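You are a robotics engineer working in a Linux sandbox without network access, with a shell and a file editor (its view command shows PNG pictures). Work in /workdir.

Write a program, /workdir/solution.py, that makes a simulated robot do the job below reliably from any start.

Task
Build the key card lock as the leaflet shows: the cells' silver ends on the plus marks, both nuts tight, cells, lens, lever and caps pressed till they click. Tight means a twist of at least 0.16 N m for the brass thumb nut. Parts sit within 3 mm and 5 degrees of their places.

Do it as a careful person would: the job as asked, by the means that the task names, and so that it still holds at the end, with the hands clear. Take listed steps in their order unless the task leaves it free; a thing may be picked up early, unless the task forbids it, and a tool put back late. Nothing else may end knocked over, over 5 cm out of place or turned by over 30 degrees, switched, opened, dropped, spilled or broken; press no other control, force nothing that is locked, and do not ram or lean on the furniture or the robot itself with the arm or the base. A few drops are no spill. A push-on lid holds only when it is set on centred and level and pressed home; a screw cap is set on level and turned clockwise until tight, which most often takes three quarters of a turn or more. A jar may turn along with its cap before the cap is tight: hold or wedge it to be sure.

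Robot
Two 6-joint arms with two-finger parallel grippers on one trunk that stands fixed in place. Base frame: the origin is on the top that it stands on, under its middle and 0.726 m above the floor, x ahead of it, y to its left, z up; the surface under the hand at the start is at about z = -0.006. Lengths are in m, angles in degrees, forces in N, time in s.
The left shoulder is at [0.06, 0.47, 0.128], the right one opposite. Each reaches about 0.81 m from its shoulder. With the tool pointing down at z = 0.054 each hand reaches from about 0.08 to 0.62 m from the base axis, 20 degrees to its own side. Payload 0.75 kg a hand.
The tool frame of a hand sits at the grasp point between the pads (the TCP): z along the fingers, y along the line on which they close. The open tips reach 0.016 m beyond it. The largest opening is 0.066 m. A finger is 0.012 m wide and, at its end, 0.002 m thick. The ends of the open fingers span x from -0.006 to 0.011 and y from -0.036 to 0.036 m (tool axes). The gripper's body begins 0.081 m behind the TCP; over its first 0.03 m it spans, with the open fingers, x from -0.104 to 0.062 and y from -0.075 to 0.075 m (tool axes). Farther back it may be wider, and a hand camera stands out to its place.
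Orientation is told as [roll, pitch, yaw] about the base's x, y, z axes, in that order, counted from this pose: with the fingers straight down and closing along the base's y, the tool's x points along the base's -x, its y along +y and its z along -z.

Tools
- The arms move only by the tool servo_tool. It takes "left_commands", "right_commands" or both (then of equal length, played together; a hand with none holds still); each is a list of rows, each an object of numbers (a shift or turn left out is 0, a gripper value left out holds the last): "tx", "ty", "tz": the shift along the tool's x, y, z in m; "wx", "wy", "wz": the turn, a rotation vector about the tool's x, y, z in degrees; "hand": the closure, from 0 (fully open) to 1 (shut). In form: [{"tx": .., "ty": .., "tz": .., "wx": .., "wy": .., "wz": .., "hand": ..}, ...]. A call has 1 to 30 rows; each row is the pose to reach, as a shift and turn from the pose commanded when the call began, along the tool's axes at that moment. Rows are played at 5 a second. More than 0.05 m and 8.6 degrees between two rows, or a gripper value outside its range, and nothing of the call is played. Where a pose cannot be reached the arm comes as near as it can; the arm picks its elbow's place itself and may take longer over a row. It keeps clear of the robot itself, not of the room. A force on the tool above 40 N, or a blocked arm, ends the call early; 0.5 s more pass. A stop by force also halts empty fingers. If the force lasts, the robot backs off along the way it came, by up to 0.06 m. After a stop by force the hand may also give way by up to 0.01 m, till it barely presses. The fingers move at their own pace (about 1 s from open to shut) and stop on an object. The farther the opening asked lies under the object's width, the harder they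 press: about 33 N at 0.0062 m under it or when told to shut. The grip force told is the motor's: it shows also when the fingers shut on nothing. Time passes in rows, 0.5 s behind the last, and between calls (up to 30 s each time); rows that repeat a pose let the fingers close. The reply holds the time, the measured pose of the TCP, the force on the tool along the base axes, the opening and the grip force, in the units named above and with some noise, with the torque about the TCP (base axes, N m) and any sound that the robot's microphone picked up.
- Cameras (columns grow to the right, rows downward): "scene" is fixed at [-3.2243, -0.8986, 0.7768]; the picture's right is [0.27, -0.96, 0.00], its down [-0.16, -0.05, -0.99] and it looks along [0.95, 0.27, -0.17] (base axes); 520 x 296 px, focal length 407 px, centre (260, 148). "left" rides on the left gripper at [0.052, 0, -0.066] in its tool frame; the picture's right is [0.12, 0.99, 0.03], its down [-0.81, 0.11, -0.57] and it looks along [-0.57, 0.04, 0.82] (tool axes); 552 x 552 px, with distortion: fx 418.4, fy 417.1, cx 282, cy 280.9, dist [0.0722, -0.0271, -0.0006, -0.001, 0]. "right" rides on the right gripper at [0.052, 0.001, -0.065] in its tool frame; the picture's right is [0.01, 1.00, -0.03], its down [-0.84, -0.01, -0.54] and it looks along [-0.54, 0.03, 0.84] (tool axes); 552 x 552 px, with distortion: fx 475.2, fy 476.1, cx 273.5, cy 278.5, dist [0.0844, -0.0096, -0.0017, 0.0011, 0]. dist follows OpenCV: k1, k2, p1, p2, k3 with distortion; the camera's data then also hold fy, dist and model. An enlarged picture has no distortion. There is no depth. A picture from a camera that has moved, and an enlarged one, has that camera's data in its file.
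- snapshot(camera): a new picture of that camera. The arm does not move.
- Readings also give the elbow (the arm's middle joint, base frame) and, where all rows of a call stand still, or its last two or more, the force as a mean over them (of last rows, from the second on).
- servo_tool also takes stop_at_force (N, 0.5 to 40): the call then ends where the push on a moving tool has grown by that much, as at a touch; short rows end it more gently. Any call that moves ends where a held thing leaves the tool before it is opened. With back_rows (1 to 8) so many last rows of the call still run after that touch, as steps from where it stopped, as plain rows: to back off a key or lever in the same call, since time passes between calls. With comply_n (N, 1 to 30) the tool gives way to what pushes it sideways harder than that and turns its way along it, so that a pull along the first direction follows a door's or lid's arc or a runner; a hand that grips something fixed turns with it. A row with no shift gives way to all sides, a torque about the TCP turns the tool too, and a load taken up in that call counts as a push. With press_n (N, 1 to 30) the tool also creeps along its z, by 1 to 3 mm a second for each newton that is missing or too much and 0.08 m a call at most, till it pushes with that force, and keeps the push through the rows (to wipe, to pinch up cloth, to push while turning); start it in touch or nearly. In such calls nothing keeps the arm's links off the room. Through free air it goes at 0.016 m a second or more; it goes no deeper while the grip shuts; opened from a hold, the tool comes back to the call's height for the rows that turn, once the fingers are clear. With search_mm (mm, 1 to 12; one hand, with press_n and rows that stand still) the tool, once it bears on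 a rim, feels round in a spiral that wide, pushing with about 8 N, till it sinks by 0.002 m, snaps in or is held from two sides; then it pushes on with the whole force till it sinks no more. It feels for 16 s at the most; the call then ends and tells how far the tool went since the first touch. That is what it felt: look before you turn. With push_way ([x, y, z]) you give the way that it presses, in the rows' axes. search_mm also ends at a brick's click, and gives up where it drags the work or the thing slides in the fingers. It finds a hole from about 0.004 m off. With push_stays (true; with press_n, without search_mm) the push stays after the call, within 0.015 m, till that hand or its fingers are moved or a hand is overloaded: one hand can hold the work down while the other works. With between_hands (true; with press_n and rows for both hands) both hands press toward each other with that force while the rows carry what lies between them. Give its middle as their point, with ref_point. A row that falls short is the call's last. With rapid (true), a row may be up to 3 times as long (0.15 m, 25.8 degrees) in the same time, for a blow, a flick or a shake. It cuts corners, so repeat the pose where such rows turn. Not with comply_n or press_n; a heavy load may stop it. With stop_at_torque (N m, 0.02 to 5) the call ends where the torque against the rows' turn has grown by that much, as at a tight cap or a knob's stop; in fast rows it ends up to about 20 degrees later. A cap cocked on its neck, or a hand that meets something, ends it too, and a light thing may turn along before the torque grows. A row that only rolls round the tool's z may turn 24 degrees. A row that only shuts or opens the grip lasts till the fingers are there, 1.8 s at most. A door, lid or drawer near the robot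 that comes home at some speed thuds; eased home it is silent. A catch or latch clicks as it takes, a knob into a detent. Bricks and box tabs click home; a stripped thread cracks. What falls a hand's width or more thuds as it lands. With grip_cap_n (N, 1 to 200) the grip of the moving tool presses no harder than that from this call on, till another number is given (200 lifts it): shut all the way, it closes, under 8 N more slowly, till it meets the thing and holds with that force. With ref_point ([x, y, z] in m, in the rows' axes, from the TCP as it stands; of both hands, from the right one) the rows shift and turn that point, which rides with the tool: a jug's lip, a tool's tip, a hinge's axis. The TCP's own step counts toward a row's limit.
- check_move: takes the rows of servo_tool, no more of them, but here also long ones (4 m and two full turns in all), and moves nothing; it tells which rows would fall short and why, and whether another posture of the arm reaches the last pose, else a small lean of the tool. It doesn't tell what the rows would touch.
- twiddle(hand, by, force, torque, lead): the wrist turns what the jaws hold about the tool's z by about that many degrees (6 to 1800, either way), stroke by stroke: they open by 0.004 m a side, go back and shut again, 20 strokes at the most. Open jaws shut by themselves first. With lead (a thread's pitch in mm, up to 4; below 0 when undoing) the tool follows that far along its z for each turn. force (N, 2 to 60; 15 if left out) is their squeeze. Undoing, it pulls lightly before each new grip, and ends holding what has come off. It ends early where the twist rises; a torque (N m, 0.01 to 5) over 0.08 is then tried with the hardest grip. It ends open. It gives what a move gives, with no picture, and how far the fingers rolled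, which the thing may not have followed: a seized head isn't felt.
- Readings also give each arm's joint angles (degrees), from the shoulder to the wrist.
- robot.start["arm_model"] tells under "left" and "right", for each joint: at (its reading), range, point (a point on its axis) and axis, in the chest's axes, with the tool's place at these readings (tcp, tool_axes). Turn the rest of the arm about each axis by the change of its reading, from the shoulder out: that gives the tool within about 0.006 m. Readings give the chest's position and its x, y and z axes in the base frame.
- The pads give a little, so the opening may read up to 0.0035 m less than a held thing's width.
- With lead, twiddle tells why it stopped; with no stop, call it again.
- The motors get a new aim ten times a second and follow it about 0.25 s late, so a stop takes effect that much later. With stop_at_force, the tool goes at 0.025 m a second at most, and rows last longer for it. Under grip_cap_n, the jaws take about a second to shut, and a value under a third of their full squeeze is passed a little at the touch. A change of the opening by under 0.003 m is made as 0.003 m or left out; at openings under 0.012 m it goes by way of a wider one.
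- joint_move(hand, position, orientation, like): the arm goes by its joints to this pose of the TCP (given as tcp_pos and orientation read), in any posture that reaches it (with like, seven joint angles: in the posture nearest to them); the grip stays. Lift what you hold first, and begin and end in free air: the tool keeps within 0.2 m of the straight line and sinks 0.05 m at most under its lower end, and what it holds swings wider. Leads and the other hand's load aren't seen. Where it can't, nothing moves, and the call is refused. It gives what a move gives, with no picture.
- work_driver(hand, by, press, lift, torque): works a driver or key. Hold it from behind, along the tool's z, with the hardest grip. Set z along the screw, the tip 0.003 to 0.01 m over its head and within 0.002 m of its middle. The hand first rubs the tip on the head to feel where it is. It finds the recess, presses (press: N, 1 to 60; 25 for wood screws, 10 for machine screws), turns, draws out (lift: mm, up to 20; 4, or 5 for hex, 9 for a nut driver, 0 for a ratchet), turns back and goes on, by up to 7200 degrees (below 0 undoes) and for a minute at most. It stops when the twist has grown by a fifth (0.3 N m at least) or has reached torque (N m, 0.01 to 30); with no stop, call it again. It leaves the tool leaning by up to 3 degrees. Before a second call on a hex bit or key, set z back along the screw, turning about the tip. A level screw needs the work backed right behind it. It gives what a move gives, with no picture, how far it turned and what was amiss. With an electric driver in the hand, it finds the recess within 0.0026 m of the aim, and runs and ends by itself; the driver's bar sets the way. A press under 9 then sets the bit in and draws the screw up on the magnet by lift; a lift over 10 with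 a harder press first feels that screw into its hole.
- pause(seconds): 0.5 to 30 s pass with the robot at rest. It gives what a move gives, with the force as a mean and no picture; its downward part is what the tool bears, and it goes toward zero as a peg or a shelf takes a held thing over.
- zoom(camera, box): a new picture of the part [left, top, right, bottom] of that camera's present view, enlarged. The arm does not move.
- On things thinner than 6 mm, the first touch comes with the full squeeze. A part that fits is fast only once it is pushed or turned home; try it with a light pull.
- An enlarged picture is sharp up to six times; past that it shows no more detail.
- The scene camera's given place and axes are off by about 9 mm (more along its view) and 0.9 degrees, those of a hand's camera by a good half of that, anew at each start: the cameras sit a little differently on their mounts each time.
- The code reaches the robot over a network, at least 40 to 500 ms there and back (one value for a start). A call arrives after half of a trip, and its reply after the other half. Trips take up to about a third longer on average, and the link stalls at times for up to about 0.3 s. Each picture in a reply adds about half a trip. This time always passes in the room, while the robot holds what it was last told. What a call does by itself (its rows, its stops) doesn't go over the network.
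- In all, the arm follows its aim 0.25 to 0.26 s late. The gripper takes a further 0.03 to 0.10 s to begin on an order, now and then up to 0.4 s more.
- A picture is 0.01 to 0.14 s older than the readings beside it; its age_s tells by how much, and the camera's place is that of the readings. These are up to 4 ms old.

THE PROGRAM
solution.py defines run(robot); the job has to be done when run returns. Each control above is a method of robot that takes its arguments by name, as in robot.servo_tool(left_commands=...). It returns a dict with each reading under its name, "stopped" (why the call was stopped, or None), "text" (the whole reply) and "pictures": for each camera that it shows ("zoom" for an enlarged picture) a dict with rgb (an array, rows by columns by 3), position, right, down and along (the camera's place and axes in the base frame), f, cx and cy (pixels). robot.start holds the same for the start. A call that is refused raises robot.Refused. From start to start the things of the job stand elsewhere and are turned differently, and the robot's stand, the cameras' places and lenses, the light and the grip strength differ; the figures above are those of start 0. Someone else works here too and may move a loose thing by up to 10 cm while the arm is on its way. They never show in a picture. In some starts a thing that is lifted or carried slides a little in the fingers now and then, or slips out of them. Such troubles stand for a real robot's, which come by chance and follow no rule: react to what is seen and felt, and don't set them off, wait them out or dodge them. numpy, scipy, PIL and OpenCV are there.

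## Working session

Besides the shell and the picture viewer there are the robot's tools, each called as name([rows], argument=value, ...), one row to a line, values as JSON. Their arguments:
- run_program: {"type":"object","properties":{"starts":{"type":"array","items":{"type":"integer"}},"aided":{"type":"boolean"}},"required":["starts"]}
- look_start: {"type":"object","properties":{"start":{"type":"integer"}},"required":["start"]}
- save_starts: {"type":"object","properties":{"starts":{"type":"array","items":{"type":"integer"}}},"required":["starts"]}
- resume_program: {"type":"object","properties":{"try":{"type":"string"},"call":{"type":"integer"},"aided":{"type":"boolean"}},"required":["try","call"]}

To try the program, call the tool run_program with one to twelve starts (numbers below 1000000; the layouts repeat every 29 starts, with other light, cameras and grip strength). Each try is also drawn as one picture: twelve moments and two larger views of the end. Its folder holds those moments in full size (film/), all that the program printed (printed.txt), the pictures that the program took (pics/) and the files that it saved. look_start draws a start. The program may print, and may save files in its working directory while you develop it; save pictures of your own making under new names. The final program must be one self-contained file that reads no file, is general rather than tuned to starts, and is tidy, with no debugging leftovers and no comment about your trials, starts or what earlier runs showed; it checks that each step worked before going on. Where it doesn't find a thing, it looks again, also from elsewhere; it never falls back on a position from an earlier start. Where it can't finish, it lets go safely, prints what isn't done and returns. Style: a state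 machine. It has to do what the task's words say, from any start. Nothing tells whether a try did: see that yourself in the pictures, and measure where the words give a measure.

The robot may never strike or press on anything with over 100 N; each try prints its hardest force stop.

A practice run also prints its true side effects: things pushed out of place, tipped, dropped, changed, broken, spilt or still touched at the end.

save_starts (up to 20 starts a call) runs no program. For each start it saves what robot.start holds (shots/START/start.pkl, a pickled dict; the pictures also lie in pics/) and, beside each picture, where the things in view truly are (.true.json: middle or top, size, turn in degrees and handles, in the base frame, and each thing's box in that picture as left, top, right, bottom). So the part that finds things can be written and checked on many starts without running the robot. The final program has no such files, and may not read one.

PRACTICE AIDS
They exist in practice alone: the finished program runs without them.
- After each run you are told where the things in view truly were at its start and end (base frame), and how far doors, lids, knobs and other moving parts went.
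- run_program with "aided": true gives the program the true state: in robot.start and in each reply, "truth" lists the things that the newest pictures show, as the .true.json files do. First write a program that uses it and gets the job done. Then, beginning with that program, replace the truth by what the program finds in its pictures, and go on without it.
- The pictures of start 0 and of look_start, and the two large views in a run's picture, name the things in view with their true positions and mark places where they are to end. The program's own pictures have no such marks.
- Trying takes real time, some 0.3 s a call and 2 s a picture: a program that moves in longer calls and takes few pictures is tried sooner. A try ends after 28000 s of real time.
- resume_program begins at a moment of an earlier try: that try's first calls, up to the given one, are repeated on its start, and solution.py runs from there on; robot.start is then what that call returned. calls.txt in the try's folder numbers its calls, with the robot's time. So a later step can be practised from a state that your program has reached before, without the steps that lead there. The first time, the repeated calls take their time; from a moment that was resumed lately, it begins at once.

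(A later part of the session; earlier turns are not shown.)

```bash
cd /workdir; cat src/65_scene.py
```

```text
# ---------------------------------------------------------------- the scene

GLARE = np.array([0.15, -0.1])
PLAUSIBLE = 0.42


@dataclass(eq=False)
class Thing:
    """Something loose, with a merit and a pose for each kind that it may be."""
    T: np.ndarray
    kind: Kind = None
    guesses: dict = field(default_factory=dict)
    examined: bool = False
    perched: bool = False

    @property
    def place(self):
        return self.T[:3, 3]

    @property
    def score(self):
        return self.guesses[self.kind][0]

    @property
    def sure(self):
        others = [score for kind, (score, _) in self.guesses.items() if kind is not self.kind]
        return self.score > max(others, default=0.46) + 0.14

    @property
    def weight(self):
        return (self.score - 0.35) * np.sqrt(len(self.kind.shape.points))

    def displaces(self, other, eye):
        """Whether the other thing lies inside this one, or is doubtful and hidden behind it."""
        back, shape = inv(self.T), self.kind.shape
        core = apply(back @ other.T, other.kind.shape.core)
        return (norm(self.place - other.place) < 9 or (shape.distance(core) < 0).mean() > 0.12
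                or not other.sure and shape.hides(core, apply(back, eye), 3).mean() > 0.5)


class Scene:
    """What is known of the table and of everything on it."""

    def __init__(self, lock, scale, bay_turns):
        self.lock, self.scale = lock, scale
        self.table = lock[2, 3] + TABLE_Z * scale
        self.body = lock_shape(bay_turns).scaled(scale)
        self.kit = make_kit(scale)
        self.seats = make_seats(self.kit, scale, bay_turns)
        self.fixtures = [(stand_shape(), np.eye(4)), (walls_shape(), lock)]
        self.cartons, self.things = [], []

    def assembly(self, without=None):
        """The lock and the parts in it, as (shape, pose) pairs."""
        return [(self.body, self.lock)] + [(seat.kind.shape, self.lock @ seat.found)
                                           for seat in self.seats if seat.found is not None and seat is not without]

    def built(self, without=None):
        """The same as one shape in the lock's frame."""
        whole = Shape()
        for shape, T in self.assembly(without):
            whole.join(shape, inv(self.lock) @ T)
        return whole

    def solids(self, without=None):
        loose = [(thing.kind.shape, thing.T) for thing in self.things if thing is not without]
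        return self.fixtures + self.cartons + self.assembly() + loose

    def near(self, points, reach, without=None):
        """The solids that may lie within reach of the points, each with the points in its frame and a mask of them."""
        for shape, T in self.solids(without):
            local, (low, high) = apply(inv(T), points), shape.bounds
            close = np.maximum(low - local, local - high).max(1) < reach
            if close.any():
                yield shape, T, local, close

    def clearance(self, balls, without=None, enough=40.0):
        """How far the balls keep from everything but the table."""
        least = enough
        for shape, _, local, close in self.near(balls[:, :3], balls[:, 3] + enough, without):
            least = min(least, (shape.distance(local[close]) - balls[close, 3]).min())
        return least

    def inland(self, points):
        """How far within the table's edges the points are."""
        local = apply(inv(self.lock), points)[..., :2]
        return np.minimum(local - TABLE_EDGES[0], TABLE_EDGES[1] - local).min(-1)

    def screens(self, view, point, reach, without=None):
        """The solids that may hide something within reach of the point."""
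        return [found[:2] for found in self.near(np.linspace(point, view.camera[:3, 3], 20), reach, without)]

    # Recognising things.

    def off_colour(self, view, kind, T):
        """A penalty for a colour that neither is the kind's nor comes from glare on it."""
        a = np.linspace(0, TURN, 60)
        around = T[:3, 3] + np.c_[np.cos(a), np.sin(a), 0 * a] * np.tile([35, 50, 70], 20)[:, None]
        table = view.colours(around[view.sees(around)])
        if len(table) < 4:
            return 0.3
        blue = table[:, 1] - table[:, 0]
        own = view.colours(apply(T, kind.shape.core if kind.patch is None else kind.patch))
        colour = np.median(own, 0) - np.median(table[blue >= np.median(blue)], 0)
        hue, seen = kind.colour[:2] - GLARE, colour[:2] - GLARE
        strength = np.clip(seen @ hue / (hue @ hue + 1e-6), 0.45, 1.25)
        brighter = colour[2] - kind.colour[2]
        blemish = 0 if kind.patch is None else own[2, 2] - own[:, 2].mean()
        misses = (norm(seen - strength * hue) / (0.06 + 0.08 * norm(hue)), brighter / (0.5 if brighter > 0 else 0.3),
                  blemish / 0.12)
        return min(0.02 * norm(misses) ** 2, 0.35)

    def reversed(self, view, T):
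        """Whether a cell at this pose has its silver end where the orange one should be."""
        orange = self.kit["cell"].patch
        ends = [np.median(view.colours(apply(T, end)), 0) for end in (orange, -orange)]
        return (ends[0] - ends[1]) @ (1, -1, 0) < 0

    def merit(self, view, kind, score, T, screens):
        """How likely it is that a part is there, from its edges' score, its colour and how much of it is in sight."""
        in_sight = view.sees(apply(T, kind.shape.core), screens).mean()
        return 0.3 + (score + 0.35 - kind.clarity - self.off_colour(view, kind, T)) * in_sight ** 2

    def judge(self, view, point, kinds):
        """The merit and pose of each kind, as it would lie over this point of the table."""
        screens, sigma, guesses = self.screens(view, point, 25), spread(5, 1.5, 0.5, 10), {}
        for kind in kinds:
            yaws = kind.yaws((8 if kind.name == "lever" else 15) * DEG)
            poses = [pose(rot(Z * yaw), (*point[:2], self.table)) @ rest for yaw in yaws for rest in kind.rests]
            reach = (10 + kind.shape.bounds[1][:2].max()) * view.focal[0] / norm(point - view.camera[:3, 3])
            found = view.find(kind.shape, poses, reach, sigma, keep=min(6, 2 * len(poses)))
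            if found[0][0] < kind.clarity - 0.4:
                continue
            _, T = max(((self.merit(view, kind, score, T, screens), T) for score, T in found), key=first)
            turns = [turn(Z * yaw, T[:3, 3]) @ T for yaw in (yaws if len(kind.rests) == 1 else [0])]
            starts = [T] + sorted(turns[1:], key=lambda T: view.agreement(kind.shape, T))[-2:]
            tried = [view.track(kind.shape, T, level(T), sigma, screens) for T in starts]
            guesses[kind] = max(((self.merit(view, kind, score, T, screens), T) for score, T in tried), key=first)
        return {kind: guess for kind, guess in guesses.items() if guess[0] > PLAUSIBLE}

    def spots(self, view):
        """Places on the table where the picture has edges of all directions that nothing known accounts for."""
        cell = 6
        pixels = np.dstack(np.meshgrid(*(np.arange(cell // 2, size, cell) for size in (view.width, view.height))))
        rays, eye = view.rays(pixels) @ view.camera[:3, :3].T, view.camera[:3, 3]
        points = eye + rays * (self.table + 6 - eye[2]) / np.minimum(rays[..., 2:], -0.05)
        free = (self.inland(points) > 0) & (norm(points - eye, axis=-1) < min(520, 2.1 * (eye[2] - self.table)))
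        free[free] = view.sees(points[free] - 5 * Z, self.solids(), grow=5)
        energy = view.tensor[..., :1] + view.tensor[..., 2:]
        sharp = cv2.resize(view.tensor * energy / (energy ** 2 + (3 * view.faint) ** 4), free.shape[::-1],
                           interpolation=cv2.INTER_AREA) * free[..., None]
        blur = 8 * view.focal[0] / (eye[2] - self.table) / cell
        xx, xy, yy = np.moveaxis(cv2.GaussianBlur(sharp, (0, 0), blur), -1, 0)
        corner = blur * (xx + yy - np.hypot(xx - yy, 2 * xy))
        peak = (corner == cv2.dilate(corner, np.ones((int(3 * blur) | 1,) * 2))) & (corner > 0.03) & free
        return points[peak][np.argsort(-corner[peak])][:14]

    def wanted(self):
        """The kinds of the things that should lie on the table, each as often as it is there."""
        return [seat.kind for seat in self.seats if seat.found is None] + [self.kit["holder"]]

    def scan(self, view, focus=None):
        """Brings the loose things up to date with a picture; the thing in focus is judged afresh."""
        kinds = [kind for kind in dict.fromkeys(self.wanted()) if kind.scattered]
        for thing in list(self.things):
            if thing.kind.scattered and not thing.perched and thing in self.things:
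                self.revisit(view, thing, kinds, thing is focus)
        for point in self.spots(view):
            if view.sees(point[None], self.solids(), grow=6)[0] and (guesses := self.judge(view, point, kinds)):
                self.add(view, Thing(shift(*point), None, guesses))
        self.name_things()
        self.find_spindle(view)

    def revisit(self, view, thing, kinds, afresh):
        """Judges a thing again if it is doubtful, and forgets it if it is gone."""
        if not afresh:
            shape, screens = thing.kind.shape, self.screens(view, thing.place, 40, thing)
            if (norm(thing.place - view.camera[:3, 3]) > 480 or not view.sees(apply(thing.T, shape.corners)).all()
                    or view.sees(apply(thing.T, shape.core), screens).mean() < 0.95):
                return
            score, _ = view.track(shape, thing.T, level(thing.T), spread(3, 1, 0.5, 5), screens, 8)
            afresh = score < thing.kind.clarity - 0.3
            if thing.sure and not afresh:
                return
        self.things.remove(thing)
        guesses = self.judge(view, self.anchor(thing), kinds)
        if afresh or max(map(first, guesses.values()), default=0) > thing.score:
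            thing.guesses = guesses
        if thing.guesses:
            self.add(view, thing)

    @staticmethod
    def anchor(thing):
        return apply(thing.T, 18 * Z * (thing.kind.name == "lever"))

    def add(self, view, thing):
        """Notes a thing, unless a likelier one takes up its room."""
        thing.kind = max(thing.guesses, key=lambda kind: thing.guesses[kind][0])
        thing.T = thing.guesses[thing.kind][1]
        rivals = [other for other in self.things if other.kind.scattered and thing.displaces(other, view.camera[:3, 3])]
        if all(thing.weight > other.weight for other in rivals):
            self.things = [other for other in self.things if other not in rivals] + [thing]

    def name_things(self):
        """Shares the wanted kinds out among the things, so that they fit best."""
        wanted = self.wanted()
        gain = np.array([[thing.guesses[kind][0] - PLAUSIBLE if kind in thing.guesses else 0 for kind in wanted]
                         for thing in self.things]).reshape(-1, len(wanted))
        for row, column in zip(*linear_sum_assignment(gain, maximize=True)):
            if gain[row, column] > 0:
                thing = self.things[row]
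                thing.kind, thing.T = wanted[column], thing.guesses[wanted[column]][1]

    def named(self, name):
        return sorted((thing for thing in self.things if thing.kind.name == name), key=lambda thing: -thing.score)

    def put(self, kind, score, T):
        """Notes where the only thing of its kind is."""
        thing = next(iter(self.named(kind.name)), None)
        if thing is None:
            self.things.append(thing := Thing(T, kind))
        thing.T, thing.guesses = T, {kind: (score, T)}

    def find_spindle(self, view):
        """Looks for the spindle in its holder; once it is known to be there, only from close by."""
        kind, holders = self.kit["spindle"], self.named("holder")
        if kind.scattered or kind not in self.wanted():
            return
        self.things = [thing for thing in self.things if thing.kind is not kind or thing.perched
                       or any(norm(holder.place - thing.place) < 12 for holder in holders)]
        for holder in holders:
            T, known = shift(*holder.place + 4 * self.scale * Z), self.named("spindle")
            far = norm(holder.place - view.camera[:3, 3])
            if view.sees(apply(T, kind.shape.corners)).all() and (
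                    not known or far < 250 and norm(holder.place - known[0].place) < 12):
                screens, sigma = [(holder.kind.shape, holder.T)], spread(0.7, 1, 1.5, 10)
                tried = [view.track(kind.shape, T @ turn(Z * a * DEG), T, sigma, screens) for a in range(0, 90, 15)]
                score, T = max(tried, key=first)
                if score > 0.35:
                    self.put(kind, score + 0.1, T)

    def find_cover(self, views, near, reach):
        """Looks for the cover within reach pixels of a pose, lying either way round."""
        kind, screens, found = self.kit["cover"], self.assembly()[:1], []
        poses = [pose(rot(Z * (yaw_of(near) + a * DEG)), (*near[:2, 3], self.table)) for a in range(-39, 40, 3)]
        for view in views:
            for _, rough in view.find(kind.shape, poses, reach, spread(20, 2, 0.5, 5), cell=8, keep=5):
                for T in (rough, rough @ turn(Z * np.pi)):
                    score, T = view.track(kind.shape, T, T, spread(3, 1, 0.4, 2), screens)
                    found.append((self.merit(view, kind, score, T, screens), T))
        score, T = max(found, key=first)
        note("cover", np.array(sorted(map(first, found))))
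        if score > PLAUSIBLE:
            self.put(kind, score, T)

    def find_leaflet(self, views):
        """Notes the leaflet, which stands behind the lock, at the size and pose that the views agree on best."""
        poses = [self.lock @ pose(rot(Z * a * DEG), (0, 225, TABLE_Z * self.scale + 2)) for a in range(-27, 28, 3)]
        points, found = apply(poses[9], leaflet_shape().points), []
        views = sorted(views, key=lambda view: -view.sees(points).sum())[:6]
        for view in views[:3]:
            rough = [view.find(leaflet_shape().scaled(size), poses, 130, spread(30, 3, 1, 5), cell=8, keep=2)[0]
                     for size in (0.98, 1.03, 1.08)]
            T = max(rough, key=first)[1]
            T = pose(rot(Z * yaw_of(T)), (*T[:2, 3], poses[0][2, 3]))
            for size in np.arange(0.94, 1.13, 0.015):
                shape = leaflet_shape().scaled(size)
                _, fitted = view.find(shape, [T], 24, spread(15, 0.5, 0.3, 3), keep=1)[0]
                found.append((np.mean([other.agreement(shape, fitted) for other in views[:4]]), shape, fitted))
        note("leaflet", max(found, key=first)[0], max(found, key=first)[2][:3, 3])
        self.fixtures[2:] = [max(found, key=first)[1:]]

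    def find_cartons(self, views):
        """Boxes round the wide places that look brown, in all views, both on the table and at a carton's height."""
        cell, top = 4, self.table + 58
        x, y = np.arange(-680, 680, cell), np.arange(-100, 460, cell)
        mask = np.ones((len(y), len(x)), np.uint8)
        for z in (self.table + 4, top):
            points = apply(self.lock, np.stack(np.meshgrid(x, y, [z - self.lock[2, 3]]), -1).reshape(-1, 3))
            seen, brown = np.zeros((2, len(points)))
            for view in views:
                shown = view.sees(points, self.fixtures)
                red, blue, bright = view.colours(points[shown]).T
                seen[shown] += 1
                brown[shown] += red - blue > (np.where(bright > 5.2, 0.2, 0.38) if z == top else 0.03)
            mask &= (brown > (0.7 if z == top else 0.55) * seen - (z < top) * 0.1).reshape(mask.shape)
        mask = cv2.morphologyEx(mask, cv2.MORPH_CLOSE, np.ones((3, 3))) & (self.inland(points) > -8).reshape(mask.shape)
        mask = cv2.morphologyEx(mask, cv2.MORPH_OPEN, cv2.getStructuringElement(cv2.MORPH_ELLIPSE, (19, 19)))
        self.cartons = []
        for outline in cv2.findContours(mask, cv2.RETR_EXTERNAL, cv2.CHAIN_APPROX_SIMPLE)[0]:
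            (u, v), sides, angle = cv2.minAreaRect(outline)
            a, b = np.array(sides) * cell / 2 + 2
            T = pose(rot(Z * angle * DEG), (x[0] + cell * u, y[0] + cell * v, top - self.lock[2, 3]))
            self.cartons.append((Shape().box(-a, a, -b, b, -58, 8), self.lock @ T))
```

```bash
cd /workdir; cat src/70_plan.py; cat src/40_lock.py src/45_parts.py src/60_calibration.py
```

```text
# ---------------------------------------------------------------- planning

HOVER = 55.0


@dataclass
class Hold:
    """How a grip is taken at one place: what it costs, the part's pose, and how far the fingers open there."""
    cost: float = np.inf
    T: np.ndarray = None
    gap: float = 0.0


@dataclass
class Move:
    """One carry of a thing, either to its seat or to another place on the table."""
    cost: float = np.inf
    arm: Arm = None
    grip: Grip = None
    source: Hold = None
    target: Hold = None
    thing: Thing = None
    seat: Seat = None


def excess(value, limit, scale):
    return (max(value - limit, 0) / scale) ** 2


def posture_cost(arm, T):
    """How awkward a pose of the tool is for the arm."""
    q = arm.solve(T)
    if q is None:
        return np.inf
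    q = q - DEG * arm.errors[:6]
    if np.any(q < JOINT_RANGE[0] + 4 * DEG) or np.any(q > JOINT_RANGE[1] - 4 * DEG):
        return np.inf
    _, _, elbow, twist, wrist, roll = np.abs(q) / DEG
    shunned = sum(25 * np.exp(-excess(norm(q - other), 0, 15 * DEG)) for other in arm.shunned)
    return (excess(45, elbow, 10) + excess(elbow, 150, 8) + excess(twist, 60, 20) + excess(35, wrist, 8)
            + excess(roll, 152, 6) + shunned)


def room_cost(scene, arm, q, gap, without=None, margin=0.0):
    """How cramped the arm is at these readings."""
    balls = arm.balls(q, gap)
    own_room = arm.own_room(q, balls)
    balls[:, 3] += margin + 6 * (balls[:, 3] > 10)
    above = (balls[:, 2] - balls[:, 3]).min() - scene.table
    return excess(5, scene.clearance(balls, without, 5), 2) + excess(0, above, 1) + excess(12, own_room, 2)


class Station:
    """A thing at one pose, and the best way to take each grip on it there."""

    def __init__(self, scene, thing, T, seat=None):
        self.scene, self.thing, self.seat = scene, thing, seat
        self.poses = [T @ likeness for likeness in thing.kind.likenesses()]
        self.postures, self.hold = functools.cache(self.postures), functools.cache(self.hold)

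    def tips(self, grip):
        return grip.tipped is not None and self.poses[0][2, 2] > 0.9

    def postures(self, arm, grip):
        found, height = [(np.inf, None)], self.seat.depth + 30 if self.seat else HOVER
        for T in self.poses:
            T = T @ grip.tipped if self.tips(grip) else T
            tool = T @ grip.T
            lean = np.pi - tilt_of(tool)
            if lean < 58 * DEG and (grip.fits or not self.seat):
                found.append(((lean / (10 * DEG)) ** 1.5 + 8 * abs(tool[2, 1]) + posture_cost(arm, tool)
                              + 0.3 * posture_cost(arm, shift(z=height) @ tool), T))
        return sorted(found, key=first)

    def room(self, arm, grip, T):
        """The best opening of the fingers for a grip at one pose."""
        q, best = arm.joints_for(T @ grip.T), Hold()
        for side, cost in ((3.5, 0), (2, 1)) if self.seat else ((7, 0), (4.5, 1.5), (2.5, 5)):
            if q is not None and cost < best.cost:
                gap = min(grip.width + 2 * side, WIDEST)
                cost += room_cost(self.scene, arm, q, gap, self.thing)
                best = Hold(cost, T, gap) if cost < best.cost else best
        above = shift(z=HOVER) @ T @ grip.T
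        sight = as_balls(np.linspace(apply(T @ grip.T, PAD), (above @ arm.mount)[:3, 3], 12)[1:])
        best.cost += 6 * (self.scene.clearance(sight, self.thing, 2) < 2)
        if (q := arm.joints_for(above)) is not None:
            best.cost += room_cost(self.scene, arm, q, 50, self.thing, 5)
        return best

    def hold(self, arm, grip):
        best = Hold()
        for cost, T in self.postures(arm, grip):
            if cost < best.cost:
                hold = self.room(arm, grip, T)
                hold.cost += cost
                best = min(best, hold, key=price)
        return best


def best_move(arms, source, target, bound=np.inf):
    """The cheapest way from one station to another, if there is one below the bound."""
    best = Move(bound)
    for grip, arm in itertools.product(source.thing.kind.grips, arms):
        if (not source.tips(grip) and grip.cost + source.postures(arm, grip)[0][0] < best.cost
                and grip.cost + source.postures(arm, grip)[0][0] + target.postures(arm, grip)[0][0] < best.cost):
            holds = source.hold(arm, grip), target.hold(arm, grip)
            cost = grip.cost + holds[0].cost + holds[1].cost
            best = min(best, Move(cost, arm, grip, *holds, source.thing, target.seat), key=price)
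    return best if best.arm else Move()


def free_places(scene, arms, thing, rest):
    """Stations on the table where the thing could be put down with room all round, and that an arm reaches well."""
    grid = np.array([(x, y, scene.table + 12) for x in range(70, 481, 20) for y in range(-440, 441, 20)])
    room = np.full(len(grid), 110.0)
    for shape, _, local, close in scene.near(grid, 110, thing):
        room[close] = np.minimum(room[close], shape.distance(local[close]))
    room = np.minimum(room, scene.inland(grid))
    left, right = (np.abs(norm(grid[:, :2] - arm.shoulder[:2], axis=1) - 350) for arm in arms)
    for far in (np.maximum(left, right), *((left, right) if thing.place[1] > 0 else (right, left))):
        worth = room - np.square(np.maximum(far - 100, 0) / 14)
        for _ in range(2):
            point = grid[np.argmax(worth)]
            worth[norm(grid - point, axis=1) < 90] = -np.inf
            for yaw in thing.kind.yaws(45 * DEG):
                T = pose(rot(Z * yaw), (*point[:2], scene.table)) @ rest
                if scene.clearance(as_balls(apply(T, thing.kind.shape.core)), thing) > 15:
                    yield Station(scene, thing, T)


def plan_move(scene, arms, thing, seat, detour_cost):
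    """The next carry that gets the thing to its seat: straight there, or first to a place for another grip."""

    def via(source, layers, bound):
        if not layers:
            return best_move(arms, source, target, bound)
        best = Move()
        for stop in layers[0]:
            move = best_move(arms, source, stop, bound - detour_cost * len(layers))
            if move.arm:
                move.cost += detour_cost + via(stop, layers[1:], bound - move.cost - detour_cost).cost
                best = min(best, move, key=price)
                bound = min(bound, best.cost - 1.5)
        return best

    kind, layers = thing.kind, []
    start, target = Station(scene, thing, thing.T), Station(scene, thing, scene.lock @ seat.T, seat)
    chosen = via(start, layers, np.inf)
    for rest in kind.rests:
        if chosen.cost > detour_cost * (len(layers) + 1) and (not layers or rest[2, :3] @ thing.T[2, :3] > 0.9):
            layers.insert(0, list(free_places(scene, arms, thing, rest)))
            chosen = min(chosen, via(start, layers, chosen.cost), key=price)
    return chosen


def raised(arm, q, height):
    """Readings that put the tool higher up, and nearer to the shoulder where it must be."""
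    T = arm.true_pose(q)
    inward = unit((arm.shoulder - T[:3, 3]) * (1, 1, 0))
    for pull in (0, 40, -40, 90, -90, 160):
        there = shift(*pull * inward + height * Z) @ T
        if posture_cost(arm, there) < 12 and (found := arm.joints_for(there)) is not None:
            return found
    return tucked(q)


def tucked(q):
    """Readings with the hand drawn in high above the table, on the same side and with the same roll."""
    return np.r_[q[0], np.array([-20, 105, 0, 95]) * DEG, q[5]]


def plan_route(scene, arm, q, load):
    """Readings to pass on the way to q, such that the arm and its load (points of the tool) keep clear of things."""

    def clearance(q):
        own = arm.balls(q, arm.gap)
        balls = np.r_[own, as_balls(apply(arm.true_pose(q), load))]
        return min(scene.clearance(balls, None, 25), (balls[:, 2] - balls[:, 3]).min() - scene.table, arm.own_room(q, own) + 8)

    def length(a, b):
        return norm((b - a) * (500, 500, 400, 250, 250, 180))

    def routes():
        yield []
        for height in (50, 110, 190):
            ends = [raised(arm, end, height) for end in (arm.q, q)]
            yield from (ends[:1], ends[1:], ends)
            yield [ends[0], tucked(arm.q), tucked(q), ends[1]]

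    start, end, best = clearance(arm.q), clearance(q), (-np.inf, [])
    for route in routes():
        stops = [arm.q, *route, q]
        path = np.vstack([np.linspace(a, b, 3 + int(length(a, b) / 25))[1:] for a, b in itertools.pairwise(stops)])
        spare = np.inf
        for k, here in enumerate(path):
            spare = min(spare, clearance(here) - min(18, start - 2 + 2 * k, end - 2 + 2 * (len(path) - k - 2)))
            if spare < best[0]:
                break
        best = max(best, (spare, stops), key=first)
        if spare > 0:
            break
    note("   route", len(best[1]) - 2, best[0])
    return [here for a, b in itertools.pairwise(best[1]) for here in np.linspace(a, b, 2 + int(abs(b[0] - a[0]) / 1.3))[1:]]


# ---------------------------------------------------------------- the kit
# The lock's frame lies on the middle of its plate: x runs from the cells to the lever, z is up.
# A part's frame lies on its underside and has the lock's axes once the part is fitted.

TABLE_Z, TABLE_EDGES = -32.8, np.array([[-650, -352], [638, 445]])
STUD_X, HUB_X, KEY_X, MOTOR_X, BOARD_X = 162.5, 82.5, 122.5, 40.5, -1.5
BAYS = [(x, y) for x in (-119.5, -61.5) for y in (16.0, -16.0)]


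def bay_shape():
    """The print on the floor of a cell's bay; its plus mark is at +x."""
    s = Shape(2.0)
    for k in (-1, 1):
        s.line((-22.2, 5 * k, 2.3), (19.3, 5 * k, 2.3)).line((19.3, 5 * k, 2.3), (19.3, 2 * k, 2.3))
        s.line((19.3, 2 * k, 2.3), (22.1, 2 * k, 2.3))
        for j in (-1, 1):
            corner = (13.7 + 0.7 * j, 0.7 * k, 2.3)
            s.line(corner, (13.7 + 3.8 * j, 0.7 * k, 2.3)).line(corner, (13.7 + 0.7 * j, 3.8 * k, 2.3))
    for x, half in ((-22.2, 5), (8.1, 5), (22.1, 2)):
        s.line((x, -half, 2.3), (x, half, 2.3))
    return s


def body_shape():
    """The block with the bare lock plate on it."""
    s = Shape(3.0).box(-196, 196, -47.6, 47.6, TABLE_Z, -3.5).box(-172, 172, -25.9, 25.9, -3.5, 0, "t")
    s.box(-148.5, -32.5, -26, 26, 0, 2.3, "")
    for x0, x1 in ((-148.5, -145.9), (-93.1, -87.9), (-35.1, -32.5)):
        s.box(x0, x1, -26, 26, 0, 12.5, "t")
    for x in (-148.5, -32.5):
        s.line((x, -26, 0), (x, 26, 0))
    for (x, y), dx, dy in itertools.product(BAYS, (-18, 18), (-8.8, 8.8)):
        s.box(x + dx - 2.9, x + dx + 2.9, y + dy - 1.2, y + dy + 1.2, 2.3, 8.7, "ts")
    s.pitch = 2.0
    for k in (-1, 1):
        s.tube(6, 0, 23.5, at=shift(k * STUD_X)).tube(3, 23.5, 38.4, at=shift(k * STUD_X), edges="ts")
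        s.circle(4.9, -1.9, shift(k * 188.2))
        peg = shift(BOARD_X + k * 19, 17)
        s.tube(4.2, 0, 3.7, at=peg).tube(2, 3.7, 9.2, at=peg, edges="ts")
    s.box(BOARD_X - 20, BOARD_X + 20, -21, -15, 0, 3.7)
    x0, x1, y = MOTOR_X - 13, MOTOR_X + 13, 24
    for inset, z in ((0, 0), (0, 6), (1.4, 6), (2.6, 4.75), (2.6, 0)):
        s.rect(x0 + inset, x1 - inset, inset - y, y - inset, z)
        if inset and z:
            for wall in ((x0, x0 + inset, -y, y), (x1 - inset, x1, -y, y), (x0, x1, -y, inset - y), (x0, x1, y - inset, y)):
                s.box(*wall, 0, z, "")
    for x, radius, bore, top, gap in ((HUB_X, 18, 12.9, 5.9, 0.3), (KEY_X, 12, 8.95, 7.8, 0)):
        at = shift(x)
        s.tube(radius, 0, top, bore + 1, at, gap=gap).tube(radius, 0, top - 1, bore, at, "")
        s.circle(bore + 1, top, at, gap).circle(bore, top - 1, at, gap).circle(bore, 0, at, gap)
    return s


def lock_shape(bay_turns=()):
    s = body_shape()
    for (x, y), yaw in zip(BAYS, bay_turns):
        s.join(bay_shape(), pose(rot(Z * yaw), (x, y, 0)))
    return s


def puck(radius, top, chamfer, base=0.4):
    return Shape().tube(radius, base, top - chamfer).tube(radius - chamfer, base, top, edges="t")


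def ring_shape(radius, bore, top):
    s = Shape().tube(radius, 0.4, top, bore + 1).tube(radius - 1, 1, 10, bore, edges="")
    return s.circle(bore + 1, 11).circle(bore, 10).circle(bore, 1)


def cell_shape():
    s = Shape().tube(6.95, -25.1, 23.9, at=ALONG_X).circle(6.95, 11, ALONG_X)
    return s.tube(2.4, 23.9, 25.2, at=ALONG_X, edges="ts")


def hub_shape():
    return Shape().tube(12.4, 0.5, 17.8).rect(-4.3, 4.3, -4.3, 4.3, 18).box(-24.1, -12.1, -2.6, 2.6, 0.2, 5.4)


def motor_shape():
    s = Shape().box(-9.85, 9.85, -20.9, -1.4, 0.3, 18.8).box(-10, 10, -1.4, 20.9, 0.3, 4.9)
    return s.tube(7, -1.4, 18.8, at=shift(z=11.6) @ ALONG_Y)


def board_shape():
    s = puck(10, 15, 1.5, 1.6).box(-25, 25, -22, 22, 0, 1.6, "tb")
    for k in (-1, 1):
        s.circle(2.45, 1.6, shift(19 * k, 17)).rect(17 * k, 23 * k, -20, -14, 2.1)
        for y in (-8, -3, 2, 7):
            s.rect(19.9 * k, 22.1 * k, y - 1.6, y + 1.6, 1.7)
    return s


def spindle_shape():
    return Shape().box(-4, 4, -4, 4, 1, 53).box(-3, 3, -3, 3, 0, 54, "t")


def cover_shape():
    s = Shape(3.0).box(-176.5, 176.5, -30, 30, 0, 29.5)
    s.pitch = 1.2
    for k in (-1, 1):
        s.circle(3.3, 29.5, shift(k * STUD_X)).circle(2.35, 30, shift(-40.4, 8 * k))
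    for at, radius, bore in ((shift(BOARD_X), 15.4, 11.7), (shift(KEY_X), 8.5, 6.2)):
        s.tube(radius, 29.5, 34, at=at, edges="b").tube(radius + 0.45, 33.4, 34.45, at=at, edges="t")
        s.circle(bore, 34.45, at)
    return s.circle(6.2, 29.5, shift(HUB_X))


def lever_shape():
    s = Shape(2.0).tube(13.9, 0.5, 33.5).tube(10.8, 33.5, 38, edges="ts").tube(9.8, 33.5, 39, edges="t")
    for x in (-3.3, 3.3):
        s.tube(6.4, -111, -13, at=shift(x, 0, 25.45) @ ALONG_Y, edges="s")
        s.tube(6.4, 4, 28, at=shift(x, -108.8), edges="s")
    s.box(-3.3, 3.3, -111, -13, 19.1, 31.8, "").box(-3.3, 3.3, -115.2, -102.4, 4, 28, "")
    return s.rect(-4.75, 4.75, -4.75, 4.75, 0)


def leaflet_shape():
    """The leaning leaflet with its panels' borders; its frame lies on the middle of its foot."""
    face = Shape(6.0).box(-207, 207, -3, 300, -4, 0, "").rect(-203, 203, 0, 296, 0)
    for y in (8, 92, 176, 260):
        face.line((-194, y, 0), (194, y, 0))
    for x, y0, y1 in ((-97, 8, 260), (0, 92, 260), (97, 92, 260), (49, 8, 92)):
        face.line((x, y0, 0), (x, y1, 0))
    for y, depth in ((110, 160), (200, 90), (260, 40)):
        face.box(-203, 203, 0, y, -depth, -4, "")
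    return Shape().join(face, turn(X * 60 * DEG))


def stand_shape():
    """The robot's own feet and camera pole, in the base frame."""
    s = Shape().tube(52, -15, 72, edges="").tube(26, 0, 700, at=turn(-Y * 7 * DEG), edges="")
    for y in (-470, 470):
        s.tube(92, -15, 14, at=shift(60, y), edges="").tube(72, 0, 95, at=shift(60, y), edges="")
        s.box(-150, 60, y - 75, y + 75, -15, 70, "")
    return s


def walls_shape():
    """The walls behind the table and to its left, in the lock's frame."""
    return Shape().box(-1200, 1200, 452, 900, -200, 900, "").box(-1200, -770, -900, 900, -200, 900, "")


# ---------------------------------------------------------------- calibration

class Calibration:
    """Finds both arms' errors, the lock's pose and the kit's size from sightings of the lock and the fingers."""

    ARM_MEAN = np.r_[np.zeros(15), -0.6, -0.5]
    ARM_SPREAD = np.r_[1.5, 0.6, 0.6, 3, 3, 3, 4, 4, 12, 0.6, 0.6, 0.6, 0.7, 0.7, 0.7, 0.4, 0.4]

    def __init__(self, arms, lock):
        self.arms = arms
        self.mean = np.r_[self.ARM_MEAN, self.ARM_MEAN, lock[:3, 3], yaw_of(lock), 0.97]
        self.spread = np.r_[self.ARM_SPREAD, self.ARM_SPREAD, 50, 50, 10, 0.2, 0.05]
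        self.values = self.mean.copy()
        self.sightings = []
        self.use(self.values)

    def use(self, values):
        self.arms[0].errors, self.arms[1].errors = values[:17], values[17:34]
        self.lock, self.scale = pose(rot(Z * values[37]), values[34:37]), values[38]

    def add(self, arm, fit, q=None):
        """Adds a sighting of the lock's nominal shape from the joint angles q, or without them one of the fingers."""
        covariance = np.linalg.inv(fit.information / 4 + 1e-4 * np.eye(6))
        if q is not None:
            lever = adjoint(inv(fit.T))
            covariance += lever @ np.diag(spread(0.3, 0.3, 0.12, 0.12) ** 2) @ lever.T
        self.sightings.append((arm, q, fit.T, np.linalg.cholesky(np.linalg.inv(covariance)).T))
        self.refine()

    def miss(self, arm, q, seen, weight):
        if q is None:
            return weight @ twist_of(inv(arm.mount @ seen))
        T = inv(arm.true_pose(q) @ arm.mount) @ self.lock
        T[:3, 3] /= self.scale
        return weight @ twist_of(inv(seen) @ T)

    def refine(self):
        A, b = np.eye(len(self.values)), (self.mean - self.values) / self.spread
        misses = [self.miss(*sighting) for sighting in self.sightings]
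        for sighting, miss in zip(self.sightings, misses):
            J, start = np.zeros((6, len(b))), 17 * self.arms.index(sighting[0])
            for k in itertools.chain(range(start, start + 17), range(34, 39)):
                self.use(self.values + 1e-3 * self.spread * (np.arange(len(b)) == k))
                J[:, k] = 1e3 * (self.miss(*sighting) - miss)
            trust = 1 if sighting is self.sightings[-1] else 1 / (1 + miss @ miss / 40)
            A, b = A + trust * J.T @ J, b - trust * J.T @ miss
        self.values = self.values + self.spread * np.linalg.solve(A, b)
        self.use(self.values)
```

```bash
cd /workdir/runs; ls; grep -n "^CHOOSE\|SETBACK\|sits" 023_start103/log.txt | tail -30; tail -75 023_start103/log.txt
```

```text
002_start1
004_start5
005_start5
006_start0
007_start18
007_start5
007_start9
008_start5
009_start0
009_start15
009_start23
010_start0
010_start15
010_start23
011_start15
011_start23
012_start0
012_start23
012_start28
013_start0
013_start1
013_start12
013_start15
013_start18
013_start2
013_start23
013_start3
013_start34
013_start35
013_start4
013_start7
014_start15
014_start23
015_start15
015_start23
016_start0
016_start15
016_start23
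016_start28
016_start34
016_start35
017_start0
018_start0
019_start0
020_start23
021_start100
021_start101
021_start102
021_start103
022_start23
023_start100
023_start101
023_start102
023_start103
023_start104
023_start105
1087:CHOOSE lever @715 t=1294
1154:  sits lever 0.27 [-0.65 -2.99 -2.91] [4.43 -1.2 -2.02] False
1155:CHOOSE lever @763 t=1388
1161:CHOOSE lever @765 t=1391
1167:CHOOSE lever @767 t=1394
1173:CHOOSE lever @769 t=1396
1179:CHOOSE lever @771 t=1399
1185:CHOOSE lever @773 t=1402
1193:CHOOSE lever @777 t=1409
1199:CHOOSE lever @779 t=1412
1205:CHOOSE lever @781 t=1415
1211:CHOOSE lever @783 t=1418
1217:CHOOSE lever @785 t=1421
1223:CHOOSE lever @787 t=1423
1229:CHOOSE lever @789 t=1426
1235:CHOOSE lever @791 t=1429
1241:CHOOSE lever @793 t=1432
1247:CHOOSE lever @795 t=1435
1253:CHOOSE lever @797 t=1438
1262:CHOOSE lever @801 t=1446
1270:CHOOSE lever @805 t=1451
1276:CHOOSE lever @807 t=1454
1282:CHOOSE lever @809 t=1457
1288:CHOOSE lever @811 t=1460
1294:CHOOSE lever @813 t=1462
1300:CHOOSE lever @815 t=1465
1306:CHOOSE lever @817 t=1467
1312:CHOOSE lever @819 t=1471
1318:CHOOSE lever @821 t=1474
1324:CHOOSE lever @823 t=1478
   route 0 7
   off 0.51 2.95
  # 797
CHOOSE lever @797 t=1438
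  plan lever none
SEARCH lever @797 t=1438
   route 0 7
   off 1.04 3.16
   route 0 7
   off 1.51 2.98
   off 0.50 3.62
  # 801
CHOOSE lever @801 t=1446
  plan lever none
SEARCH lever @801 t=1446
   route 2 1.49
   off 0.40 2.81
   off 0.56 5.68
   off 1.23 6.00
  # 805
CHOOSE lever @805 t=1451
  plan lever none
SEARCH lever @805 t=1451
   route 0 7
   off 0.55 7.81
  # 807
CHOOSE lever @807 t=1454
  plan lever none
SEARCH lever @807 t=1454
   route 0 7
   off 0.97 3.78
  # 809
CHOOSE lever @809 t=1457
  plan lever none
SEARCH lever @809 t=1457
   route 0 7
   off 0.84 5.79
  # 811
CHOOSE lever @811 t=1460
  plan lever none
SEARCH lever @811 t=1460
   route 0 7
   off 0.46 6.87
  # 813
CHOOSE lever @813 t=1462
  plan lever none
SEARCH lever @813 t=1462
   route 0 7
   off 0.57 3.64
  # 815
CHOOSE lever @815 t=1465
  plan lever none
SEARCH lever @815 t=1465
   route 0 7
   off 0.48 3.06
  # 817
CHOOSE lever @817 t=1467
  plan lever none
SEARCH lever @817 t=1467
   route 0 7
   off 0.54 3.09
  # 819
CHOOSE lever @819 t=1471
  plan lever none
SEARCH lever @819 t=1471
   route 0 7
   off 0.38 2.76
  # 821
CHOOSE lever @821 t=1474
  plan lever none
SEARCH lever @821 t=1474
   route 0 7
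   off 0.77 3.87
  # 823
CHOOSE lever @823 t=1478
```

```bash
cd /workdir/dev; cat lib.py show.py calls.py ed.py patches.py
```

```text
import glob,sys,pickle,time,json,os
def note(*a): pass
for _f in sorted(glob.glob('/workdir/src/*.py')):
    exec(compile(open(_f).read(),_f,'exec'))
np.set_printoptions(precision=2,suppress=True,linewidth=200)
def campose(p):
    u,_,v=np.linalg.svd(np.array([p['right'],p['down'],p['along']]).T); return pose(u@v,np.array(p['position'])*1e3)
def draw(v,items,zoom=1,label='',crop=None):
    im=cv2.resize(v.rgb[...,::-1],None,fx=zoom,fy=zoom,interpolation=cv2.INTER_CUBIC)
    for it,col in zip(items,itertools.cycle([(0,255,0),(255,0,255),(0,255,255),(255,255,0)])):
        _,P=v.edges(*it)
        for u,w in (v.project(apply(it[1],P))+.5)*zoom: im[int(w),int(u)]=col
    if crop is not None:
        u,w,r=crop; im=cv2.getRectSubPix(im,(int(2*r*zoom),)*2,(float(round(u*zoom))+.5,float(round(w*zoom))+.5))
    im=np.ascontiguousarray(im[::-1,::-1]); cv2.putText(im,label,(3,14),0,.5,(0,255,255),1)
    return im
def sheet(ims,cols,out='/workdir/view/a.png',size=None):
    if size: ims=[cv2.resize(i,(size,size),interpolation=cv2.INTER_AREA) for i in ims]
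    ims=list(ims)
    while len(ims)%cols: ims.append(ims[0]*0)
    cv2.imwrite(out,np.vstack([np.hstack(ims[i:i+cols]) for i in range(0,len(ims),cols)]))
def bundle(build,par,obs,fixed=(),radii=(8,6,4,3,3),psig=1.5,verbose=True):
    """obs: list of dict(v=View,T=pose,sigma=,prior=). Refines par in place."""
    names=[n for n in par if n not in fixed]; p0=dict(par)
    for radius in radii:
        S=build(par); Ss=[]
        for n in names:
            for e in (1e-4,-1e-4):
                s=build({**par,n:par[n]+e})
                if len(s.points)==len(S.points): break
            Ss.append((s,e))
        D=[]
        for o in obs:
            v=o['v'] if 'v' in o else View(o['pic']); T=o['T']
            if 'mask' in o: v.blocked=o['mask']
            idx,P=v.edges(S,T)
            if len(idx)<12: continue
            px,nn=v.normals(T,P,S.tangents[idx]); wh,st=v.peaks(px,nn,radius); J=v.jacobian(T,P,nn); eye=inv(T)[:3,3]
            K=np.array([np.sum((s.outline(eye)[idx]-P)/e*J[:,:3],1) for s,e in Ss]).T
            D.append([o,wh,st,J,K,np.zeros(6)])
        dp=np.zeros(len(names))
        for width in np.geomspace(radius/2,max(radius/6,.7),6):
            H=np.eye(len(names))/psig**2; g=-np.array([par[n]-p0[n] for n in names])/psig**2; keep=[]
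            for d in D:
                o,wh,st,J,K,m=d
                vote=st*np.exp(-.5*((wh-(J@m+K@dp)[:,None])/width)**2); tot=vote.sum(1); tg=(vote*wh).sum(1)/(tot+1e-9); w=tot/(tot+.3)/(1+width)**2
                o['score']=vote.max(1).mean()
                W=np.diag(o['sigma']**-2.); A=np.linalg.inv((J.T*w)@J+W); B=(J.T*w)@K; a=J.T@(w*tg)-W@twist_of(inv(o.get('prior',o['T']))@o['T'])
                H+=(K.T*w)@K-B.T@A@B; g+=K.T@(w*tg)-B.T@A@a; keep.append((A,B,a))
            dp=np.linalg.solve(H,g)
            for d,(A,B,a) in zip(D,keep): d[5]=A@(a-B@dp)
        for d in D: d[0]['T']=d[0]['T']@step(d[5])
        for n,x in zip(names,dp): par[n]+=x
    sd=dict(zip(names,np.sqrt(np.diag(np.linalg.inv(H)))))
    if verbose: print('score %.3f'%np.mean([o.get('score',0) for o in obs]),', '.join(f"{n}={par[n]:.2f}"+('?' if sd.get(n,0)>.15 else '') for n in par))
class _R: pass
def loadrun(d):
    log,vals,start=pickle.load(open(f'{d}/log.pkl','rb')); r=_R(); r.start=start
    A={h:Arm(r,h) for h in('left','right')}; cal=Calibration(list(A.values()),pose(rot(Z*vals[37]),vals[34:37])); cal.values=vals; cal.use(vals)
    def view(e,margin=5):
        v=View({**e['pic'],'rgb':cv2.imdecode(e['pic']['rgb'],1)}); v.q,v.gap=e['q'],e['gap']; v.limbs=A[e['h']].upper_arm(v.q); A[e['h']].register(v,margin); return v
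    return log,A,cal,view
def overlay(v,sc,zoom=1,label='',crop=None):
    items=[]
    for S,T in sc.solids():
        if not len(S.points):
            s=Shape(4)
            for f,lo,hi in S.boxes: s.join(Shape(4).box(lo[0],hi[0],lo[1],hi[1],lo[2],hi[2]),inv(f))
            for f,r,b,z0,z1 in S.tubes: s.tube(r,z0,z1,at=inv(f))
            S=s
        items.append((S,inv(v.camera)@T))
    return draw(v,items,zoom,label,crop)
def scene13(d,scan=True):
    log,A,cal,view=loadrun(d); sc=Scene(cal.lock,cal.scale,[0]*4)
    V=[view(e) for e in log if e['tag']=='survey']; Lf=[view(e) for e in log if e['tag']=='leaflet']; Ov=[view(e) for e in log if e['tag']=='over']
    ok=sc.find_leaflet(Lf+Ov+V),any(sc.find_cover(v,cal.lock@shift(y=140),130) for v in Ov+Lf)
    sc.find_cartons(V)
    for v in V*scan: sc.scan(v)
    return sc,V,A,log
def stream(p):
    with open(p,'rb') as f:
        while True:
            try: yield pickle.load(f)
            except Exception: return
def rundir(a): r,s=a.split('_'); return f'/workdir/runs/{int(r):03d}_start{s}'
def jobat(a,n=10**6):
    import harness
    d=rundir(a); m=max(k for k in (int(os.path.basename(f)[:-4]) for f in glob.glob(d+'/st/*.pkl')) if k<=n)
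    return pickle.load(open(f'{d}/st/{m}.pkl','rb'))[1]
def views(a,job,want=lambda n:True):
    for n,name,k,x in stream(rundir(a)+'/rec.pkl'):
        if isinstance(x,str): continue
        if name!='snapshot': last=x; continue
        if not want(n): continue
        for b in job.arms: b.take(last)
        arm=job.arms[k['camera']=='right']; p=x['pictures'][arm.name]; v=View({**p,'rgb':cv2.imdecode(p['rgb'],1)}); v.q,v.gap=arm.q,arm.gap; o=job.arms[arm.side>0]; v.limbs=np.r_[arm.upper_arm(arm.q),o.upper_arm(o.q),o.balls(o.q,o.gap)]; arm.register(v); v.truth=x.get('truth')
        yield n,arm,v
def motions(a):
    job=jobat(a); aim={}
    for n,name,k,x in stream(rundir(a)+'/rec.pkl'):
        if isinstance(x,str) or name not in('servo_tool','joint_move'): continue
        h=k.get('hand') or list(k)[0][:-9]; arm=job.arms[h=='right']; q0=arm.q; arm.take(x); a0=aim.get(h)
        if name=='joint_move': aim[h]=pose(Rotation.from_euler('xyz',k['orientation'],degrees=True).as_matrix()@DOWN,np.array(k['position'])*1e3); continue
        TT=[a0]+[a0@step(np.array([r[c] for c in('tx','ty','tz','wx','wy','wz')])*spread(1e3,1e3,1,1)) for r in k[h+'_commands']]; aim[h]=TT[-1]
        yield n,arm,q0,np.array([arm.solve(T) for T in TT]),x
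"""show.py run_start n n n ... [z=zoom] [c=cols] [crop=u,v,r] [raw=1]; n may be run_start:n"""
from lib import *
opt=dict(a.split('=') for a in sys.argv[1:] if '=' in a); ims=[]; cache={}
for a in [a for a in sys.argv[1:] if '=' not in a]:
    if '_' in a:
        r,s=a.split('_'); d=f'/workdir/runs/{int(r):03d}_start{s}'
        R={n:list(x['pictures'].values())[0]['rgb'] for n,name,k,x in stream(d+'/rec.pkl') if name=='snapshot'}; TR=list(stream(d+'/tracks.pkl')); continue
    n=min(R,key=lambda m:abs(m-int(a)-.1)); z=float(opt.get('z',1)); im=cv2.imdecode(R[n],1)[...,::-1]; im=(255*(im/255)**float(opt.get('g',.8))).astype(np.uint8)
    im=cv2.resize(im,None,fx=z,fy=z,interpolation=cv2.INTER_AREA if z<1 else cv2.INTER_CUBIC); T=[t for t in TR if t[0]==n]
    T=[max((t for t in T if t[1]==f),key=lambda t:t[2]) for f in dict.fromkeys(t[1] for t in T)]
    for t,col in zip([] if 'raw' in opt else T,[(0,255,0),(255,0,255),(0,255,255),(255,255,0)]):
        for u,w in (t[3].astype(float)+.5)*z: im[int(w),int(u)]=col
    if 'crop' in opt: u,w,r=map(float,opt['crop'].split(',')); im=cv2.getRectSubPix(im,(int(2*r*z),)*2,(round((552-u)*z)+.5,round((552-w)*z)+.5))
    im=np.ascontiguousarray(im[::-1,::-1]); cv2.putText(im,f'{s}:{n} '+' '.join('%.2f'%t[2] for t in T),(3,14),0,.5,(0,255,255),1); ims.append(im)
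sheet(ims,min(len(ims),int(opt.get('c',3))))
from lib import *
a,lo,hi=sys.argv[1],int(sys.argv[2]),int(sys.argv[3])
for n,name,k,x in stream(rundir(a)+'/rec.pkl'):
    if lo<=n<=hi:
        h=k.get('hand') or k.get('camera') or list(k)[0][:-9]
        arg=(np.round(np.array(k['position'])*1e3),np.round(k['orientation']),np.round(k['like'])) if name=='joint_move' else len(k.get(h+'_commands',[]))
        if isinstance(x,str): print(n,name,h,*(arg if name=='joint_move' else [arg]),x); continue
        if name=='snapshot': print(n,name); continue
        print(n,name[:5],h,*(arg if name=='joint_move' else [arg]),'t',x['clock'],'q',x[h+'_joint angles'],'p',np.round(np.array(x[h+'_tcp_pos'])*1e3),'F',x[h+'_ft_force'],x[h+'_ft_torque'],x[h+'_finger_gap'],(x['stopped'] or '')[:60],x.get('heard',''))
        if len(sys.argv)>4: print(x['text'][:int(sys.argv[4])])
def edit(name,*pairs):
    import glob
    p=glob.glob(f'/workdir/src/*{name}*.py')[0]; s=open(p).read()
    for pair in pairs:
        if len(pair)==3:
            a,b,new=pair; assert s.count(a)==1,(s.count(a),a); i=s.index(a); j=s.index(b,i) if b else len(s); s=s[:i]+new+s[j:]
        else:
            old,new=pair; assert s.count(old)==1,(s.count(old),old); s=s.replace(old,new)
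    open(p,'w').write(s)
from lib import *
def rekit(job,state=None):
    sc=job.scene; kit=make_kit(sc.scale)
    for n,k in kit.items(): sc.kit[n].__dict__=k.__dict__
    for a,b in zip(sc.seats,make_seats(sc.kit,sc.scale,[yaw_of(s.T) for s in sc.seats[:4]])): a.T,a.depth=b.T,b.depth
```

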